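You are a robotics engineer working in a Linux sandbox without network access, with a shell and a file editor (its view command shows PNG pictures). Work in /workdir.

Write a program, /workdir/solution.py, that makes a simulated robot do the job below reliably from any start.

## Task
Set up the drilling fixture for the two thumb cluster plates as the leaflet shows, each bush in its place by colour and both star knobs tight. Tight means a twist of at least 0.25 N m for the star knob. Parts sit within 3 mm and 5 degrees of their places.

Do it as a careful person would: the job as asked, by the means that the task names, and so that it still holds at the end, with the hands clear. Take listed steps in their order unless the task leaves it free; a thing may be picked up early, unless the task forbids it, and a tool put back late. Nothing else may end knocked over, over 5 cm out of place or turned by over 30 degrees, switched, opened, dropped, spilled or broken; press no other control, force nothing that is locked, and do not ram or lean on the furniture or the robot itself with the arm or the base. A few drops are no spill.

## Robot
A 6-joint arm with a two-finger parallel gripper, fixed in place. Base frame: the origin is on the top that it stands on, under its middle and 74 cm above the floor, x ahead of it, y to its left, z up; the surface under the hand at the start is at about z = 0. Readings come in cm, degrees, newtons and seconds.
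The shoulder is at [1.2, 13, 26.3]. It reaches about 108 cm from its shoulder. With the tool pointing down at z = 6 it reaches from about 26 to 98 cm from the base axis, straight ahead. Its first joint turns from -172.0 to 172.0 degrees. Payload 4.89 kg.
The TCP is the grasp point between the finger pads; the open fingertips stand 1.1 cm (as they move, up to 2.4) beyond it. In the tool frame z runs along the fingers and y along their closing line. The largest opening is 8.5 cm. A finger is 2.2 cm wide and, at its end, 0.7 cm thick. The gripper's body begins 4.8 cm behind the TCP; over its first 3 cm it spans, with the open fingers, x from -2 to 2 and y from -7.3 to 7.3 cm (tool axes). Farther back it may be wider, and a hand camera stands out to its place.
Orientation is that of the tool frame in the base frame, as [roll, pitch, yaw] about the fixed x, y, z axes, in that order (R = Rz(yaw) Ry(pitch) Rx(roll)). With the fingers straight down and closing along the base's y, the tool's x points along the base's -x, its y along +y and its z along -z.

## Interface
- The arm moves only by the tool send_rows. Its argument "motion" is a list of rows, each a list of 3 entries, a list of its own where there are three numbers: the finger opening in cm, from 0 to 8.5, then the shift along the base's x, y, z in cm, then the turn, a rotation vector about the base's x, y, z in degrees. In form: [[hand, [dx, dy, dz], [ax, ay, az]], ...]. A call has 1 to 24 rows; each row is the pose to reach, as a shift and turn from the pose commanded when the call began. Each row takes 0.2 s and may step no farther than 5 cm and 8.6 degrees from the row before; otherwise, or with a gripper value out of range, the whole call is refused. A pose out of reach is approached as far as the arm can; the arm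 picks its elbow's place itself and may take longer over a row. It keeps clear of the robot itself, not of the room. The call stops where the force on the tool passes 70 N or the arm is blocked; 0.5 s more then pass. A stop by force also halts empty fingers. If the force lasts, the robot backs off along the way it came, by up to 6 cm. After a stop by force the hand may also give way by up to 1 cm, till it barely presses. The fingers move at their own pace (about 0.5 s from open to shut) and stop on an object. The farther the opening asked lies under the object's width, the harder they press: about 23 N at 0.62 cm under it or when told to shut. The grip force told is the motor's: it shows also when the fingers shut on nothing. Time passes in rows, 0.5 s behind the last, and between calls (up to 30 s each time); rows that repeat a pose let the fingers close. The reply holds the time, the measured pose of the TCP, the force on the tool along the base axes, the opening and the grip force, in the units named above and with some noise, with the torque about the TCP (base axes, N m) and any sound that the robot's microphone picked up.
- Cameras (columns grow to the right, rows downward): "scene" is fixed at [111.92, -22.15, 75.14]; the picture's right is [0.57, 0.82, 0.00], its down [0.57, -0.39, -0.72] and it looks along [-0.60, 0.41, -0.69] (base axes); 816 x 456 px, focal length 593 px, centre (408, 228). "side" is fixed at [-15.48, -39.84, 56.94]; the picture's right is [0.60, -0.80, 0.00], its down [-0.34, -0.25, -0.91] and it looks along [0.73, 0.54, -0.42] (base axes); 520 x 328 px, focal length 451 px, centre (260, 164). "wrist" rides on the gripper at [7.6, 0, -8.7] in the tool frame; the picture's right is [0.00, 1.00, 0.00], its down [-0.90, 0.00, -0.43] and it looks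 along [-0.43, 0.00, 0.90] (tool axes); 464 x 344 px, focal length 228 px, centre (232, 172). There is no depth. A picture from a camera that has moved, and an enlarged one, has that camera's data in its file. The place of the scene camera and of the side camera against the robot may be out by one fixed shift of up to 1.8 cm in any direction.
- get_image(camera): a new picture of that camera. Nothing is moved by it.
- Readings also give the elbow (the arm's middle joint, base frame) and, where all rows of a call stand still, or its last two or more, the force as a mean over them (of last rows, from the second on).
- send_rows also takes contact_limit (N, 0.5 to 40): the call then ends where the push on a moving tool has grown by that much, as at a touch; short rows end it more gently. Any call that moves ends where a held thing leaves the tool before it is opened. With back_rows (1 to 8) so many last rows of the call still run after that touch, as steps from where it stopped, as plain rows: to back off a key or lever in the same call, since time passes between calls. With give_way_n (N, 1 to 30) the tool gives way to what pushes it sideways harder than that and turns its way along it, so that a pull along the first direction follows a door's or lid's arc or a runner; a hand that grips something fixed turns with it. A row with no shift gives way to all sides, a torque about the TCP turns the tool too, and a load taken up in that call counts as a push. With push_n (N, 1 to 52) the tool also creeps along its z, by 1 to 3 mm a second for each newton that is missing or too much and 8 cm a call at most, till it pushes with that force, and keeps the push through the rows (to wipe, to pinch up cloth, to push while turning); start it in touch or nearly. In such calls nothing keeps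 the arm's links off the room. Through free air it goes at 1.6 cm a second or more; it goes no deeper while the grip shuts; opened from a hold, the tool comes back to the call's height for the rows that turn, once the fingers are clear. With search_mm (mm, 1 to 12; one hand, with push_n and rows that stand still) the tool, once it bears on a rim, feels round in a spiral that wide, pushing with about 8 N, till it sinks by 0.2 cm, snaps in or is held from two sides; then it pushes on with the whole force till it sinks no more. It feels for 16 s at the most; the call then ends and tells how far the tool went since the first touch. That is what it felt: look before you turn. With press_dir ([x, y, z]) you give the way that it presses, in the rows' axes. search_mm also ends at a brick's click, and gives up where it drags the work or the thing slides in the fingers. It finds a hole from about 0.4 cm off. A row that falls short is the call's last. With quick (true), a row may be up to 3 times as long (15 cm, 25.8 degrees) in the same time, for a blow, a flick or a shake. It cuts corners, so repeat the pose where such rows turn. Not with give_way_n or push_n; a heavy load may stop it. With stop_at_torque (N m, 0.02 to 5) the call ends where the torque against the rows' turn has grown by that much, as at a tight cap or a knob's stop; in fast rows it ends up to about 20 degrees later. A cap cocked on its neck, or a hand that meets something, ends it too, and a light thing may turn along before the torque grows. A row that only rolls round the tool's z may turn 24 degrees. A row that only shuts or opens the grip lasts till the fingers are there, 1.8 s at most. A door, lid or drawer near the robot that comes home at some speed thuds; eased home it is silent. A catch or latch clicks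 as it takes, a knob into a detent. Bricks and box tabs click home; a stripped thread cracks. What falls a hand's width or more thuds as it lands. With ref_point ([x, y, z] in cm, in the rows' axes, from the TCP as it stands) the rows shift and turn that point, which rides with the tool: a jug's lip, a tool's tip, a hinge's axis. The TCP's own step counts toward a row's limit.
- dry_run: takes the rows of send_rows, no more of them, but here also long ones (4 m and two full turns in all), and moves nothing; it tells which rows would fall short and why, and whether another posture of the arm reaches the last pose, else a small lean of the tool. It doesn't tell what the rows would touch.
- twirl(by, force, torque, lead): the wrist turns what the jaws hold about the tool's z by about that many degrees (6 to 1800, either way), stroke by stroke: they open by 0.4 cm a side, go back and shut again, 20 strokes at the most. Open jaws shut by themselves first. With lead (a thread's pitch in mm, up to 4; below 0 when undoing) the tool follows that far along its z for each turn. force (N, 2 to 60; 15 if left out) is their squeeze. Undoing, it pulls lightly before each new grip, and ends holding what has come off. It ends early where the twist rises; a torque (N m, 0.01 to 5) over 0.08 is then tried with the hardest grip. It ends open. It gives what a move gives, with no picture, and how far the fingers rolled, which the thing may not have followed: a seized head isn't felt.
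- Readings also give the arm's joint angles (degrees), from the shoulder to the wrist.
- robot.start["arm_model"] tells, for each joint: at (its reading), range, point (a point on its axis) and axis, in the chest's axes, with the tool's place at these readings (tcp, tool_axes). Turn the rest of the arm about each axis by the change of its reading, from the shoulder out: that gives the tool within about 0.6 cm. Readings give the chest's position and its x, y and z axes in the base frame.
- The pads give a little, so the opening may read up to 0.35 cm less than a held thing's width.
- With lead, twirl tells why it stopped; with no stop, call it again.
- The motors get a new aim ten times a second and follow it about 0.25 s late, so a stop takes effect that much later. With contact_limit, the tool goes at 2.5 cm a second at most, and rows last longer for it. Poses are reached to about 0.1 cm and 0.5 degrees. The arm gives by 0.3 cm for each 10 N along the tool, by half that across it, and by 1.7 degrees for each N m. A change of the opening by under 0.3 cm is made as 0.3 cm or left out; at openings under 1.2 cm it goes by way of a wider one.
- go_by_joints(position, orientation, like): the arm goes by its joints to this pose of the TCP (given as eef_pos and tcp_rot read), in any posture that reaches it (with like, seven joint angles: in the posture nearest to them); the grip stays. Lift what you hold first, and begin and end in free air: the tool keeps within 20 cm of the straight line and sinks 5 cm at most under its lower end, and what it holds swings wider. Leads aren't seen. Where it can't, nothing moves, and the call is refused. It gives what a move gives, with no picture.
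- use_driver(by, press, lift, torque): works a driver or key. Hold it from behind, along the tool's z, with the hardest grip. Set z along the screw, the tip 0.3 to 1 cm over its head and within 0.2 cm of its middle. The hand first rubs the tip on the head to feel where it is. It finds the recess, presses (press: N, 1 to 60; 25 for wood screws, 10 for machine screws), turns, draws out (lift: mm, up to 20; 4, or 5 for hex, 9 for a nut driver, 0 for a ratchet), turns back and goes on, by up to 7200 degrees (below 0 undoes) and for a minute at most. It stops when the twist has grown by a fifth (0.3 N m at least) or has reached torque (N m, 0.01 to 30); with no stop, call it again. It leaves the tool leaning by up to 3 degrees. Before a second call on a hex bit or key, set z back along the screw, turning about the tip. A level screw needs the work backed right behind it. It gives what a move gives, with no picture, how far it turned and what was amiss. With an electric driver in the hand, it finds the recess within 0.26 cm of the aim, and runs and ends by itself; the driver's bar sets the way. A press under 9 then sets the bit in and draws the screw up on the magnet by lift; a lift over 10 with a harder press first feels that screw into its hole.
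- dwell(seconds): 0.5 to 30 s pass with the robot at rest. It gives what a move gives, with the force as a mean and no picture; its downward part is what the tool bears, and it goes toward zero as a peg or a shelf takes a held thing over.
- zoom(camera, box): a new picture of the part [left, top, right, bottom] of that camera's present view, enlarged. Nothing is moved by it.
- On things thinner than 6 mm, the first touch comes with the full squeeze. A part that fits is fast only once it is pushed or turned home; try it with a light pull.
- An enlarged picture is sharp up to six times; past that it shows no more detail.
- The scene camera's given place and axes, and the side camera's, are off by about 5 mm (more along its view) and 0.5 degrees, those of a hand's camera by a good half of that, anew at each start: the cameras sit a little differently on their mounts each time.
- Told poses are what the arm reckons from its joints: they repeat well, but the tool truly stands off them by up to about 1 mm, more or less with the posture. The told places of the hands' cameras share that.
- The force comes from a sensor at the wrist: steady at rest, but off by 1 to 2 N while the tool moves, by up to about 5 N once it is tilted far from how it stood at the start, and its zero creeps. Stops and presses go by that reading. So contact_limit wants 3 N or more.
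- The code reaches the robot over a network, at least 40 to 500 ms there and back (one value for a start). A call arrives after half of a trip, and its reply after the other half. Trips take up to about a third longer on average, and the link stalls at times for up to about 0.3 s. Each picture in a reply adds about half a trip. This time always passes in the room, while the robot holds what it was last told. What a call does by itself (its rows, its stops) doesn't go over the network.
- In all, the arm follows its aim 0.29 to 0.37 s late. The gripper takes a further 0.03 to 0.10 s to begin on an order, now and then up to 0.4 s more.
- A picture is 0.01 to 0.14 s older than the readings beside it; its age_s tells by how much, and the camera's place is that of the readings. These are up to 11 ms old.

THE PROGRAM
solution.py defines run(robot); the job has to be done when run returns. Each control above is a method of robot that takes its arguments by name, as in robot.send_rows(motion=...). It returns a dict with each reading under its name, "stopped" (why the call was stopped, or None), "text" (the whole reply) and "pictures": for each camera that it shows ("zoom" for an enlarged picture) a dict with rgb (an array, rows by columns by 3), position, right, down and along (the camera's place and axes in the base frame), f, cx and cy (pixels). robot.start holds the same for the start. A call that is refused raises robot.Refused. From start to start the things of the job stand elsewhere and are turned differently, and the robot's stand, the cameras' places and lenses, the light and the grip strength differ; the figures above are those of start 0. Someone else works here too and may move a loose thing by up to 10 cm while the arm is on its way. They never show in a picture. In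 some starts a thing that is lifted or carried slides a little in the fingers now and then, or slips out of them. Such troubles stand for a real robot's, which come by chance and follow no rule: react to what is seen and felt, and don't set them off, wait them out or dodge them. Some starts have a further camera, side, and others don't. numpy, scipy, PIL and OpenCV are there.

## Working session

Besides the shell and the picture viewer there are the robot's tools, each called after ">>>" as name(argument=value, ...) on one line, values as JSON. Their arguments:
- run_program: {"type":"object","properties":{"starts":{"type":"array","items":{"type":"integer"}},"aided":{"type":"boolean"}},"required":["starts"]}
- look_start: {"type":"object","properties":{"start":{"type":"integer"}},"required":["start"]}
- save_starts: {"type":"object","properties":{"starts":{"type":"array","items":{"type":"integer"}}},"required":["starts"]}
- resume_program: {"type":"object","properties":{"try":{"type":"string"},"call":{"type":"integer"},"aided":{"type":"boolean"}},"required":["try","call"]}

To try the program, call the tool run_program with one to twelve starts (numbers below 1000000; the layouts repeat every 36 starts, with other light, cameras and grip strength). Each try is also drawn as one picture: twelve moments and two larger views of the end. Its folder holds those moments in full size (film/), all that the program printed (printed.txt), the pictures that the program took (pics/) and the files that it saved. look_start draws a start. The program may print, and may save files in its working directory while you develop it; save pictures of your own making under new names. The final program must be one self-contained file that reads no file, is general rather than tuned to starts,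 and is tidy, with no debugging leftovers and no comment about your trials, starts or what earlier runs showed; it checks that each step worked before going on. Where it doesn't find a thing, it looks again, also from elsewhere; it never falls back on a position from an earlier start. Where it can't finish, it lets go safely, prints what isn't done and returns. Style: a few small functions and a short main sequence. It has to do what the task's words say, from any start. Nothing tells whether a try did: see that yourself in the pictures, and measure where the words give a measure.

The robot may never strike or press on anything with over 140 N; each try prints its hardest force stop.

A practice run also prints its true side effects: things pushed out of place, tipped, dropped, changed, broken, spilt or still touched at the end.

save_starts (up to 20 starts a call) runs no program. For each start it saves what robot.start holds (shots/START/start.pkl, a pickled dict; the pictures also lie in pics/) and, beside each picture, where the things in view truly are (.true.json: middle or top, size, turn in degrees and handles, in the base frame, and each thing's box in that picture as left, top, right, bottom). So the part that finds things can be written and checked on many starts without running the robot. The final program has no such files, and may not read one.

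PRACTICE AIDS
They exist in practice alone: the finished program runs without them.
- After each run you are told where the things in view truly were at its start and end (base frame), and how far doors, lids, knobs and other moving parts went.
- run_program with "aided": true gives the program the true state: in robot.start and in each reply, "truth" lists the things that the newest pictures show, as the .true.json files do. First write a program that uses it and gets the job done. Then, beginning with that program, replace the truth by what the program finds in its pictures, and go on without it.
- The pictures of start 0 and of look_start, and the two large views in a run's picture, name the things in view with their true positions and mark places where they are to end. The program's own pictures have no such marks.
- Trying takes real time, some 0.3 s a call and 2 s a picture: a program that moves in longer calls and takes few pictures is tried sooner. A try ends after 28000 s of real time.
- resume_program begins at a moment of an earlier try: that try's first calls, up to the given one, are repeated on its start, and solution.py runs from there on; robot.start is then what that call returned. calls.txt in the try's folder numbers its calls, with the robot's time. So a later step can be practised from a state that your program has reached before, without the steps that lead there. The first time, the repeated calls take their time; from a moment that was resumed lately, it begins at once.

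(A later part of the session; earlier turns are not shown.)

>>> run_program(starts=[125,126,127,128,129,130,131,132])

```text
start 125: the program ran to its end; ended at 1100 s after 559 calls; force stops 0; side effects: none; picture: runs/045_start125/film.png
truly, at the start (base frame, cm): backing board middle [50.6, 10.3, 0.5], turned 1.0 degrees; thumb cluster plate middle [29.2, 15.8, 1.6], turned -24.0 degrees; thumb cluster plate middle [32.8, 24.3, 1.6], turned -22.0 degrees; drill template middle [62.7, 36.3, 0.5], turned -2.0 degrees; wide drill bush middle [72.7, 17.0, 1.0], turned -74.0 degrees; narrow drill bush middle [64.9, 14.1, 1.0], turned -98.0 degrees; narrow drill bush middle [95.6, 20.6, 0.9], turned -66.0 degrees; wide drill bush middle [86.7, 29.1, 1.0], turned -135.0 degrees; locating pin middle [80.0, 24.7, 3.0], turned 0.0 degrees; clamp strap middle [65.4, 7.7, 0.5], turned 175.0 degrees; clamp washer middle [88.0, 24.7, 2.2], turned 0.0 degrees; locating pin middle [84.0, 24.7, 3.0], turned 0.0 degrees; clamp strap middle [86.4, 36.4, 0.5], turned -140.0 degrees; clamp washer middle [92.0, 24.7, 2.2], turned 0.0 degrees; star knob middle [95.6, 34.4, 1.3], turned 24.0 degrees; star knob middle [88.3, 44.5, 1.3], turned 107.0 degrees
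truly, at the end (base frame, cm): backing board middle [60.0, 23.5, 2.3], turned 0.0 degrees; thumb cluster plate middle [60.0, 23.5, 3.1], turned 0.0 degrees; thumb cluster plate middle [60.0, 23.5, 2.8], turned 0.0 degrees; drill template middle [60.0, 23.5, 3.8], turned 0.0 degrees; wide drill bush middle [56.5, 22.2, 4.3], turned 179.0 degrees; narrow drill bush middle [58.6, 24.8, 4.3], turned -83.0 degrees; narrow drill bush middle [60.8, 22.2, 4.3], turned 46.0 degrees; wide drill bush middle [63.1, 24.8, 4.3], turned 150.0 degrees; locating pin middle [54.4, 24.9, 2.8], turned 0.0 degrees; clamp strap middle [50.2, 23.5, 4.8], turned -180.0 degrees; locating pin middle [65.4, 22.2, 2.8], turned 0.0 degrees; clamp strap middle [69.9, 23.5, 4.8], turned -180.0 degrees; clamp washer middle [69.8, 23.5, 5.5], turned 15.0 degrees; star knob middle [69.8, 23.5, 7.0], turned 3.0 degrees; star knob middle [50.2, 23.5, 7.0], turned 62.0 degrees; drilling fixture leaflet middle [61.7, 52.7, 13.3], turned -2.0 degrees

start 126: the program ran to its end; ended at 1160 s after 512 calls; force stops 1, the hardest at 70 N; side effects: none; picture: runs/045_start126/film.png
truly, at the start (base frame, cm): backing board middle [33.1, -37.4, 0.5], turned 152.0 degrees; thumb cluster plate middle [33.2, -9.0, 1.6], turned -51.0 degrees; thumb cluster plate middle [40.2, -3.1, 1.6], turned -49.0 degrees; drill template middle [65.8, -24.4, 0.5], turned -56.0 degrees; wide drill bush middle [49.4, -40.4, 1.0], turned -102.0 degrees; narrow drill bush middle [48.6, -48.8, 1.0], turned 62.0 degrees; narrow drill bush middle [57.3, -45.2, 1.0], turned 95.0 degrees; wide drill bush middle [70.0, -48.0, 1.6], turned -46.0 degrees; locating pin middle [67.5, -39.2, 3.0],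 turned -46.0 degrees; clamp strap middle [83.4, -33.5, 0.5], turned -73.0 degrees; clamp washer middle [73.1, -45.0, 2.2], turned -46.0 degrees; locating pin middle [70.3, -42.1, 3.0], turned -46.0 degrees; clamp strap middle [90.8, -24.0, 0.5], turned -96.0 degrees; clamp washer middle [75.9, -47.9, 2.2], turned -46.0 degrees; star knob middle [84.1, -44.6, 1.3], turned -39.0 degrees; star knob middle [79.2, -38.7, 1.3], turned -68.0 degrees
truly, at the end (base frame, cm): backing board middle [52.0, -25.8, 2.3], turned -45.0 degrees; thumb cluster plate middle [52.0, -25.8, 2.8], turned -45.0 degrees; thumb cluster plate middle [51.9, -25.8, 3.1], turned -45.0 degrees; drill template middle [52.0, -25.7, 3.8], turned -45.0 degrees; wide drill bush middle [48.5, -24.1, 4.3], turned -118.0 degrees; narrow drill bush middle [51.7, -27.2, 4.3], turned -12.0 degrees; narrow drill bush middle [51.9, -23.8, 4.3], turned 110.0 degrees; wide drill bush middle [55.0, -26.9, 4.3], turned -1.0 degrees; locating pin middle [49.0, -20.8, 2.8], turned -45.0 degrees; clamp strap middle [45.1, -18.9, 4.8], turned -45.0 degrees; clamp washer middle [45.1, -18.9, 5.5], turned -46.0 degrees; locating pin middle [54.9, -30.5, 2.8], turned -45.0 degrees; clamp strap middle [59.0, -32.8, 4.8], turned 135.0 degrees; clamp washer middle [58.9, -32.7, 5.5], turned -46.0 degrees; star knob middle [58.9, -32.7, 7.0], turned -87.0 degrees; star knob middle [45.1, -18.9, 7.0], turned -115.0 degrees
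Trying again: a move was stopped (stopped in row 4: the held thing left the tool; the commanded pose is now the measured one).
Trying again: the gold bush is no longer where it was.

start 127: the program ran to its end; ended at 1253 s after 576 calls; force stops 1, the hardest at 70 N; side effects: none; picture: runs/045_start127/film.png
truly, at the start (base frame, cm): backing board middle [45.5, 29.7, 0.5], turned -7.0 degrees; thumb cluster plate middle [35.3, 6.4, 1.6], turned 16.0 degrees; thumb cluster plate middle [32.7, 15.2, 1.6], turned 18.0 degrees; drill template middle [72.0, 28.3, 0.5], turned -7.0 degrees; wide drill bush middle [83.8, 28.1, 1.0], turned -92.0 degrees; narrow drill bush middle [82.9, 14.1, 1.6], turned 104.0 degrees; narrow drill bush middle [96.4, 19.2, 1.0], turned 4.0 degrees; wide drill bush middle [86.9, 14.6, 1.6], turned 7.0 degrees; locating pin middle [78.4, 18.0, 3.0], turned 7.0 degrees; clamp strap middle [63.7, -2.1, 0.5], turned -53.0 degrees; clamp washer middle [86.4, 19.0, 2.2], turned 7.0 degrees; locating pin middle [82.4, 18.5, 3.0], turned 7.0 degrees; clamp strap middle [86.6, 34.9, 0.5], turned 60.0 degrees; clamp washer middle [90.3, 19.5, 2.2], turned 7.0 degrees; star knob middle [94.7, 30.3, 1.3], turned -77.0 degrees; star knob middle [92.8, 40.1, 1.3], turned 89.0 degrees
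truly, at the end (base frame, cm): backing board middle [60.1, 18.5, 2.3], turned 0.0 degrees; thumb cluster plate middle [60.1, 18.5, 2.8], turned 0.0 degrees; thumb cluster plate middle [60.1, 18.5, 3.1], turned 0.0 degrees; drill template middle [60.0, 18.5, 3.8], turned 1.0 degrees; wide drill bush middle [56.4, 17.2, 4.3], turned -122.0 degrees; narrow drill bush middle [60.8, 17.2, 4.3], turned -165.0 degrees; narrow drill bush middle [58.6, 19.8, 4.3], turned 19.0 degrees; wide drill bush middle [63.0, 19.9, 4.3], turned 37.0 degrees; locating pin middle [54.4, 19.9, 2.8], turned 14.0 degrees; clamp strap middle [50.3, 18.5, 4.8], turned 0.0 degrees; clamp washer middle [50.2, 18.5, 5.5], turned 9.0 degrees; locating pin middle [65.4, 17.2, 2.8], turned 0.0 degrees; clamp strap middle [69.8, 18.5, 4.8], turned -1.0 degrees; clamp washer middle [69.8, 18.5, 5.5], turned 9.0 degrees; star knob middle [50.2, 18.5, 7.0], turned -137.0 degrees; star knob middle [69.8, 18.5, 7.0], turned 16.0 degrees

start 128: the program ran to its end; ended at 1113 s after 498 calls; force stops 0; side effects: none; picture: runs/045_start128/film.png
truly, at the start (base frame, cm): backing board middle [52.7, 6.5, 0.5], turned -45.0 degrees; thumb cluster plate middle [32.5, 9.7, 1.6], turned -36.0 degrees; thumb cluster plate middle [37.7, 17.2, 1.6], turned -34.0 degrees; drill template middle [67.4, -8.8, 0.5], turned -46.0 degrees; wide drill bush middle [43.8, -25.8, 1.0], turned 80.0 degrees; narrow drill bush middle [74.8, -24.2, 1.0], turned 55.0 degrees; narrow drill bush middle [55.3, -35.1, 1.0], turned -1.0 degrees; wide drill bush middle [69.5, -33.7, 1.6], turned -45.0 degrees; locating pin middle [67.0, -24.9, 3.0], turned -45.0 degrees; clamp strap middle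 [58.1, -42.7, 0.5], turned -131.0 degrees; clamp washer middle [72.6, -30.6, 2.2], turned -45.0 degrees; locating pin middle [69.8, -27.8, 3.0], turned -45.0 degrees; clamp strap middle [79.9, -18.4, 0.5], turned -56.0 degrees; clamp washer middle [75.5, -33.4, 2.2], turned -45.0 degrees; star knob middle [81.8, -28.6, 1.3], turned 97.0 degrees; star knob middle [86.0, -22.8, 1.3], turned 147.0 degrees
truly, at the end (base frame, cm): backing board middle [52.0, -11.6, 2.3], turned -45.0 degrees; thumb cluster plate middle [52.0, -11.6, 2.8], turned -45.0 degrees; thumb cluster plate middle [52.0, -11.7, 3.1], turned -45.0 degrees; drill template middle [52.0, -11.6, 3.8], turned -45.0 degrees; wide drill bush middle [48.5, -10.0, 4.3], turned 74.0 degrees; narrow drill bush middle [51.7, -13.0, 4.3], turned 130.0 degrees; narrow drill bush middle [51.9, -9.7, 4.3], turned 13.0 degrees; wide drill bush middle [55.0, -12.7, 4.3], turned -91.0 degrees; locating pin middle [49.0, -6.7, 2.8], turned -45.0 degrees; clamp strap middle [59.0, -18.6, 4.8], turned -45.0 degrees; clamp washer middle [45.1, -4.7, 5.5], turned -45.0 degrees; locating pin middle [54.9, -16.4, 2.8], turned -45.0 degrees; clamp strap middle [45.0, -4.6, 4.8], turned -45.0 degrees; clamp washer middle [58.9, -18.5, 5.5], turned -44.0 degrees; star knob middle [45.0, -4.7, 7.0], turned 48.0 degrees; star knob middle [58.9, -18.6, 7.0], turned 109.0 degrees
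Trying again: the drill template is no longer where it was.
Trying again: a move was stopped (stopped in row 3: the held thing left the tool; the commanded pose is now the measured one).

start 129: the program ran to its end; ended at 1035 s after 490 calls; force stops 1, the hardest at 70 N; side effects: none; picture: runs/045_start129/film.png
truly, at the start (base frame, cm): backing board middle [51.6, 6.0, 0.5], turned -45.0 degrees; thumb cluster plate middle [22.3, 6.8, 1.6], turned -77.0 degrees; thumb cluster plate middle [31.2, 9.0, 1.6], turned -75.0 degrees; drill template middle [67.3, -12.6, 0.5], turned -44.0 degrees; wide drill bush middle [65.6, -22.7, 1.0], turned 149.0 degrees; narrow drill bush middle [48.9, -30.8, 1.0], turned 83.0 degrees; narrow drill bush middle [54.2, -46.3, 1.0], turned -132.0 degrees; wide drill bush middle [70.8, -37.8, 1.6], turned -45.0 degrees; locating pin middle [68.4, -29.0, 3.0], turned -45.0 degrees; clamp strap middle [77.9, -24.9, 0.5], turned 142.0 degrees; clamp washer middle [74.0, -34.7, 2.2], turned -45.0 degrees; locating pin middle [71.2, -31.9, 3.0], turned -45.0 degrees; clamp strap middle [93.2, -11.8, 0.5], turned 33.0 degrees; clamp washer middle [76.8, -37.6, 2.2], turned -45.0 degrees; star knob middle [83.1, -16.3, 1.3], turned -18.0 degrees; star knob middle [81.5, -32.0, 1.3], turned -40.0 degrees
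truly, at the end (base frame, cm): backing board middle [52.0, -11.6, 2.3], turned -45.0 degrees; thumb cluster plate middle [52.0, -11.6, 3.1], turned -45.0 degrees; thumb cluster plate middle [52.0, -11.6, 2.8], turned -45.0 degrees; drill template middle [52.1, -11.7, 3.8], turned -45.0 degrees; wide drill bush middle [48.6, -10.1, 4.3], turned 118.0 degrees; narrow drill bush middle [52.0, -9.7, 4.3], turned 99.0 degrees; narrow drill bush middle [51.7, -13.1, 4.3], turned -27.0 degrees; wide drill bush middle [55.1, -12.9, 4.3], turned -91.0 degrees; locating pin middle [49.0, -6.7, 2.8], turned -45.0 degrees; clamp strap middle [45.1, -4.7, 4.8], turned 135.0 degrees; clamp washer middle [45.1, -4.7, 5.5], turned -31.0 degrees; locating pin middle [54.9, -16.4, 2.8], turned -37.0 degrees; clamp strap middle [58.8, -18.6, 4.8], turned -45.0 degrees; clamp washer middle [58.9, -18.6, 5.5], turned -31.0 degrees; star knob middle [45.0, -4.7, 7.0], turned -40.0 degrees; star knob middle [58.9, -18.6, 7.0], turned -86.0 degrees

start 130: the program ran to its end; ended at 1051 s after 531 calls; force stops 0; side effects: none; picture: runs/045_start130/film.png
truly, at the start (base frame, cm): backing board middle [37.9, 41.5, 0.5], turned 1.0 degrees; thumb cluster plate middle [21.8, 22.5, 1.6], turned 19.0 degrees; thumb cluster plate middle [18.7, 31.1, 1.6], turned 21.0 degrees; drill template middle [58.4, 40.2, 0.5], turned -6.0 degrees; wide drill bush middle [74.0, 25.3, 1.6], turned 0.0 degrees; narrow drill bush middle [56.1, 17.2, 1.0], turned 5.0 degrees; narrow drill bush middle [77.6, 10.1, 1.0], turned -50.0 degrees; wide drill bush middle [72.8, 8.5, 1.0], turned -20.0 degrees; locating pin middle [70.0, 29.7, 3.0], turned 0.0 degrees; clamp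 strap middle [71.8, 36.4, 0.5], turned 146.0 degrees; clamp washer middle [78.0, 29.7, 2.2], turned 0.0 degrees; locating pin middle [74.0, 29.7, 3.0], turned 0.0 degrees; clamp strap middle [76.4, 47.9, 0.5], turned 158.0 degrees; clamp washer middle [82.0, 29.7, 2.2], turned 0.0 degrees; star knob middle [82.3, 39.5, 1.3], turned 24.0 degrees; star knob middle [80.2, 58.5, 1.3], turned -54.0 degrees
truly, at the end (base frame, cm): backing board middle [50.0, 28.5, 2.2], turned 0.0 degrees; thumb cluster plate middle [50.0, 28.4, 2.8], turned 0.0 degrees; thumb cluster plate middle [50.0, 28.4, 3.1], turned 0.0 degrees; drill template middle [49.9, 28.5, 3.8], turned 0.0 degrees; wide drill bush middle [46.4, 27.2, 4.3], turned -29.0 degrees; narrow drill bush middle [50.7, 27.3, 4.3], turned 96.0 degrees; narrow drill bush middle [48.5, 29.9, 4.3], turned -34.0 degrees; wide drill bush middle [52.9, 29.9, 4.3], turned -22.0 degrees; locating pin middle [44.4, 29.9, 2.8], turned 11.0 degrees; clamp strap middle [40.2, 28.6, 4.8], turned -180.0 degrees; clamp washer middle [40.2, 28.5, 5.5], turned 0.0 degrees; locating pin middle [55.4, 27.2, 2.8], turned 12.0 degrees; clamp strap middle [59.8, 28.6, 4.8], turned 0.0 degrees; clamp washer middle [59.8, 28.5, 5.5], turned -1.0 degrees; star knob middle [40.2, 28.5, 7.0], turned -30.0 degrees; star knob middle [59.8, 28.5, 7.0], turned -147.0 degrees

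start 131: the program ran to its end; ended at 1054 s after 511 calls; force stops 0; side effects: none; picture: runs/045_start131/film.png
truly, at the start (base frame, cm): backing board middle [49.1, 28.1, 0.5], turned -1.0 degrees; thumb cluster plate middle [32.0, 18.1, 1.6], turned 15.0 degrees; thumb cluster plate middle [29.4, 26.9, 1.6], turned 17.0 degrees; drill template middle [68.2, 29.2, 0.5], turned -12.0 degrees; wide drill bush middle [75.5, 6.1, 1.0], turned -97.0 degrees; narrow drill bush middle [70.0, 5.8, 1.0], turned 36.0 degrees; narrow drill bush middle [88.7, -3.1, 1.0], turned -117.0 degrees; wide drill bush middle [88.0, 15.3, 1.6], turned 0.0 degrees; locating pin middle [80.0, 19.7, 3.0], turned 0.0 degrees; clamp strap middle [90.9, 39.5, 0.5], turned 80.0 degrees; clamp washer middle [88.0, 19.7, 2.2], turned 0.0 degrees; locating pin middle [84.0, 19.7, 3.0], turned 0.0 degrees; clamp strap middle [91.1, 5.5, 0.5], turned 122.0 degrees; clamp washer middle [92.0, 19.7, 2.2], turned 0.0 degrees; star knob middle [98.2, 22.6, 1.3], turned -167.0 degrees; star knob middle [84.4, 29.1, 1.3], turned 32.0 degrees
truly, at the end (base frame, cm): backing board middle [60.1, 18.4, 2.3], turned 0.0 degrees; thumb cluster plate middle [60.1, 18.4, 2.8], turned 0.0 degrees; thumb cluster plate middle [60.1, 18.4, 3.1], turned 0.0 degrees; drill template middle [60.1, 18.4, 3.8], turned 0.0 degrees; wide drill bush middle [56.5, 17.1, 4.3], turned -113.0 degrees; narrow drill bush middle [58.7, 19.7, 4.3], turned 52.0 degrees; narrow drill bush middle [60.8, 17.2, 4.3], turned -12.0 degrees; wide drill bush middle [63.1, 19.8, 4.3], turned -45.0 degrees; locating pin middle [54.4, 19.9, 2.8], turned 0.0 degrees; clamp strap middle [69.9, 18.4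, 4.8], turned 0.0 degrees; clamp washer middle [50.2, 18.5, 5.5], turned 0.0 degrees; locating pin middle [65.4, 17.2, 2.8], turned 1.0 degrees; clamp strap middle [50.3, 18.5, 4.8], turned -179.0 degrees; clamp washer middle [69.8, 18.4, 5.5], turned 0.0 degrees; star knob middle [69.8, 18.5, 7.0], turned 140.0 degrees; star knob middle [50.2, 18.5, 7.0], turned -20.0 degrees
Trying again: the drill template is no longer where it was.

start 132: the program ran to its end; ended at 1133 s after 544 calls; force stops 0; side effects: none; picture: runs/045_start132/film.png
truly, at the start (base frame, cm): backing board middle [36.1, -34.7, 0.5], turned 115.0 degrees; thumb cluster plate middle [18.4, -9.3, 1.6], turned -107.0 degrees; thumb cluster plate middle [27.2, -11.8, 1.6], turned -105.0 degrees; drill template middle [35.3, -56.0, 0.5], turned 59.0 degrees; wide drill bush middle [23.6, -65.3, 1.0], turned 94.0 degrees; narrow drill bush middle [18.7, -58.5, 1.0], turned 149.0 degrees; narrow drill bush middle [7.7, -72.5, 1.0], turned 45.0 degrees; wide drill bush middle [-0.8, -56.0, 1.0], turned -28.0 degrees; locating pin middle [10.8, -48.7, 3.0], turned -85.0 degrees; clamp strap middle [46.4, -70.8, 0.5], turned 121.0 degrees; clamp washer middle [11.5, -56.7, 2.2], turned -85.0 degrees; locating pin middle [11.2, -52.7, 3.0], turned -85.0 degrees; clamp strap middle [50.5, -64.1, 0.5], turned 10.0 degrees; clamp washer middle [11.9, -60.7, 2.2], turned -85.0 degrees; star knob middle [26.6, -71.5, 1.3], turned -118.0 degrees; star knob middle [39.2, -73.8, 1.3], turned 71.0 degrees
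truly, at the end (base frame, cm): backing board middle [23.4, -40.1, 2.3], turned -90.0 degrees; thumb cluster plate middle [23.5, -40.1, 3.1], turned -90.0 degrees; thumb cluster plate middle [23.5, -40.1, 2.8], turned -90.0 degrees; drill template middle [23.5, -40.1, 3.8], turned -90.0 degrees; wide drill bush middle [22.2, -36.6, 4.3], turned 79.0 degrees; narrow drill bush middle [24.8, -38.8, 4.3], turned 164.0 degrees; narrow drill bush middle [22.3, -40.9, 4.3], turned 151.0 degrees; wide drill bush middle [24.8, -43.1, 4.3], turned -59.0 degrees; locating pin middle [24.9, -34.5, 2.8], turned -56.0 degrees; clamp strap middle [23.4, -49.8, 4.8], turned 90.0 degrees; clamp washer middle [23.5, -30.2, 5.5], turned -58.0 degrees; locating pin middle [22.2, -45.5, 2.8], turned -79.0 degrees; clamp strap middle [23.5, -30.3, 4.8], turned -90.0 degrees; clamp washer middle [23.5, -49.8, 5.5], turned -85.0 degrees; star knob middle [23.5, -30.2, 7.0], turned -162.0 degrees; star knob middle [23.5, -49.8, 7.0], turned 21.0 degrees
```

```bash
cd /workdir; cmp solution.py dev/final_v2.txt && echo same; wc -l solution.py; python3 -m py_compile solution.py && echo compiles; ls -dt */ | head -20; find . -maxdepth 3 -name '*125*' | head
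```

```text
same
1778 solution.py
compiles
__pycache__/
runs/
dev/
shots/
dev_old/
pics/
start0/
./runs/045_start125
```

```bash
cd /workdir/runs; ls | tail -40; ls 045_start125 045_start125/film; cat 045_start125/printed.txt | tail -40; for d in *_start11[7-9] *_start12[0-9] *_start13[0-2]; do echo "== $d"; [ -d $d ] && cat $d/printed.txt; done 2>/dev/null | head -120
```

```text
035_start33
035_start34
035_start35
036_start34
038_start64
038_start70
038_start71
038_start80
038_start86
038_start89
038_start90
038_start96
039_start64
040_start64
041_start64
042_start1
042_start10
042_start13
042_start15
042_start20
042_start25
042_start28
042_start3
043_start25
044_start117
044_start118
044_start119
044_start120
044_start121
044_start122
044_start123
044_start124
045_start125
045_start126
045_start127
045_start128
045_start129
045_start130
045_start131
045_start132
045_start125:
calls.txt
film
film.png
pics
printed.txt
solution.py

045_start125/film:
00_0s.png
01_36s.png
02_70s.png
03_109s.png
04_153s.png
05_217s.png
06_304s.png
07_424s.png
08_586s.png
09_739s.png
10_891s.png
11_1100s.png
== 044_start117
Trying again: the backing board is no longer where it was.
Trying again: a move was stopped (stopped in row 5: the held thing left the tool; the commanded pose is now the measured one).
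== 044_start118
Trying again: the black bush is no longer where it was.
== 044_start119
Trying again: a move was stopped (stopped in row 6: the held thing left the tool; the commanded pose is now the measured one).
== 044_start120
== 044_start121
Trying again: the black bush is no longer where it was.
== 044_start122
== 044_start123
Trying again: the gold bush is no longer where it was.
== 044_start124
Trying again: the black bush is no longer where it was.
== 045_start125
== 045_start126
Trying again: a move was stopped (stopped in row 4: the held thing left the tool; the commanded pose is now the measured one).
Trying again: the gold bush is no longer where it was.
== 045_start127
== 045_start128
Trying again: the drill template is no longer where it was.
Trying again: a move was stopped (stopped in row 3: the held thing left the tool; the commanded pose is now the measured one).
== 045_start129
== 045_start130
== 045_start131
Trying again: the drill template is no longer where it was.
== 045_start132
```

View /workdir/runs/045_start125/film.png

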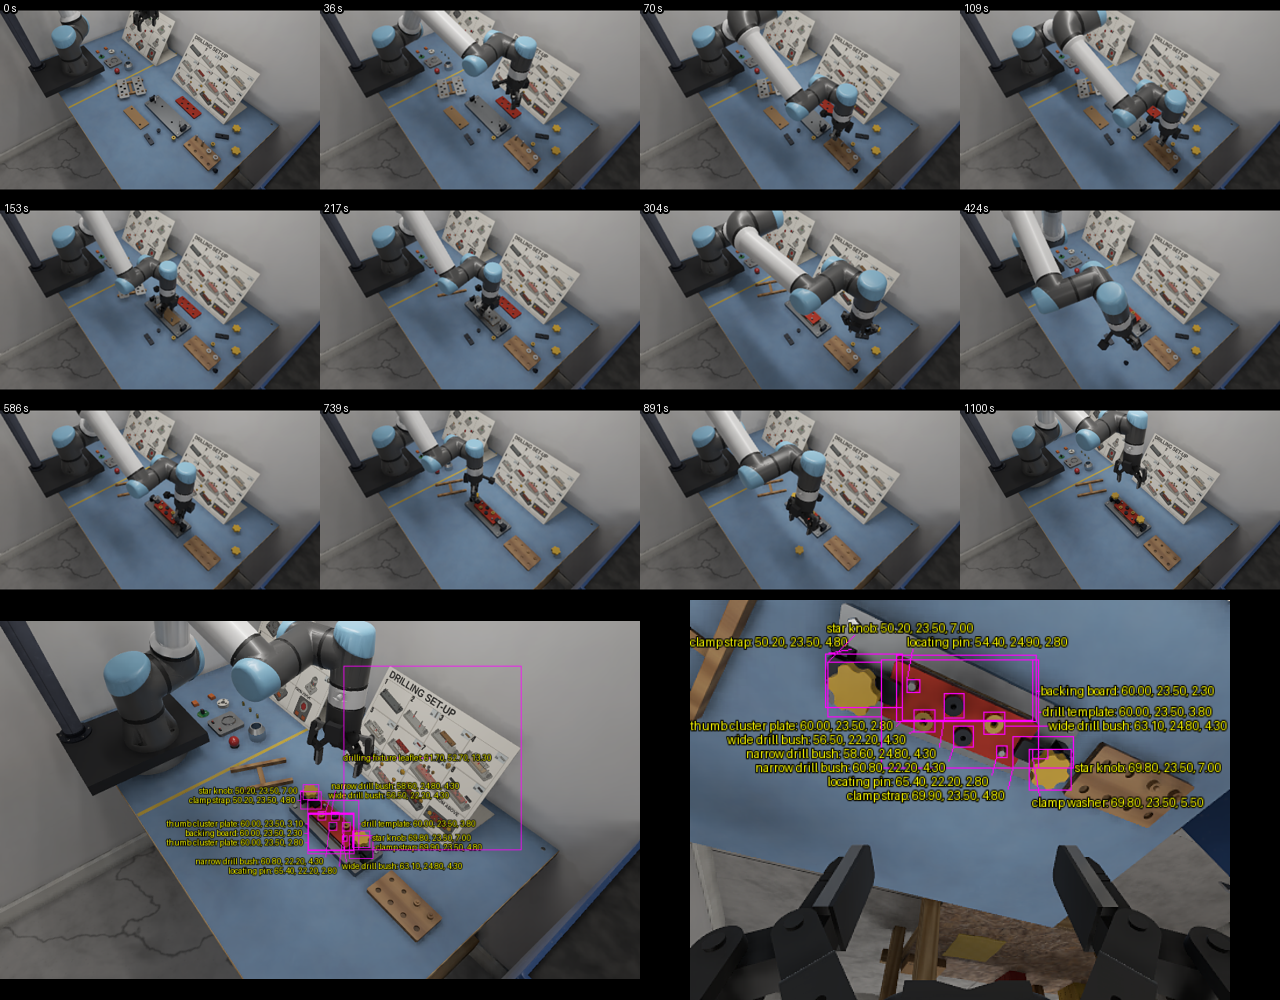

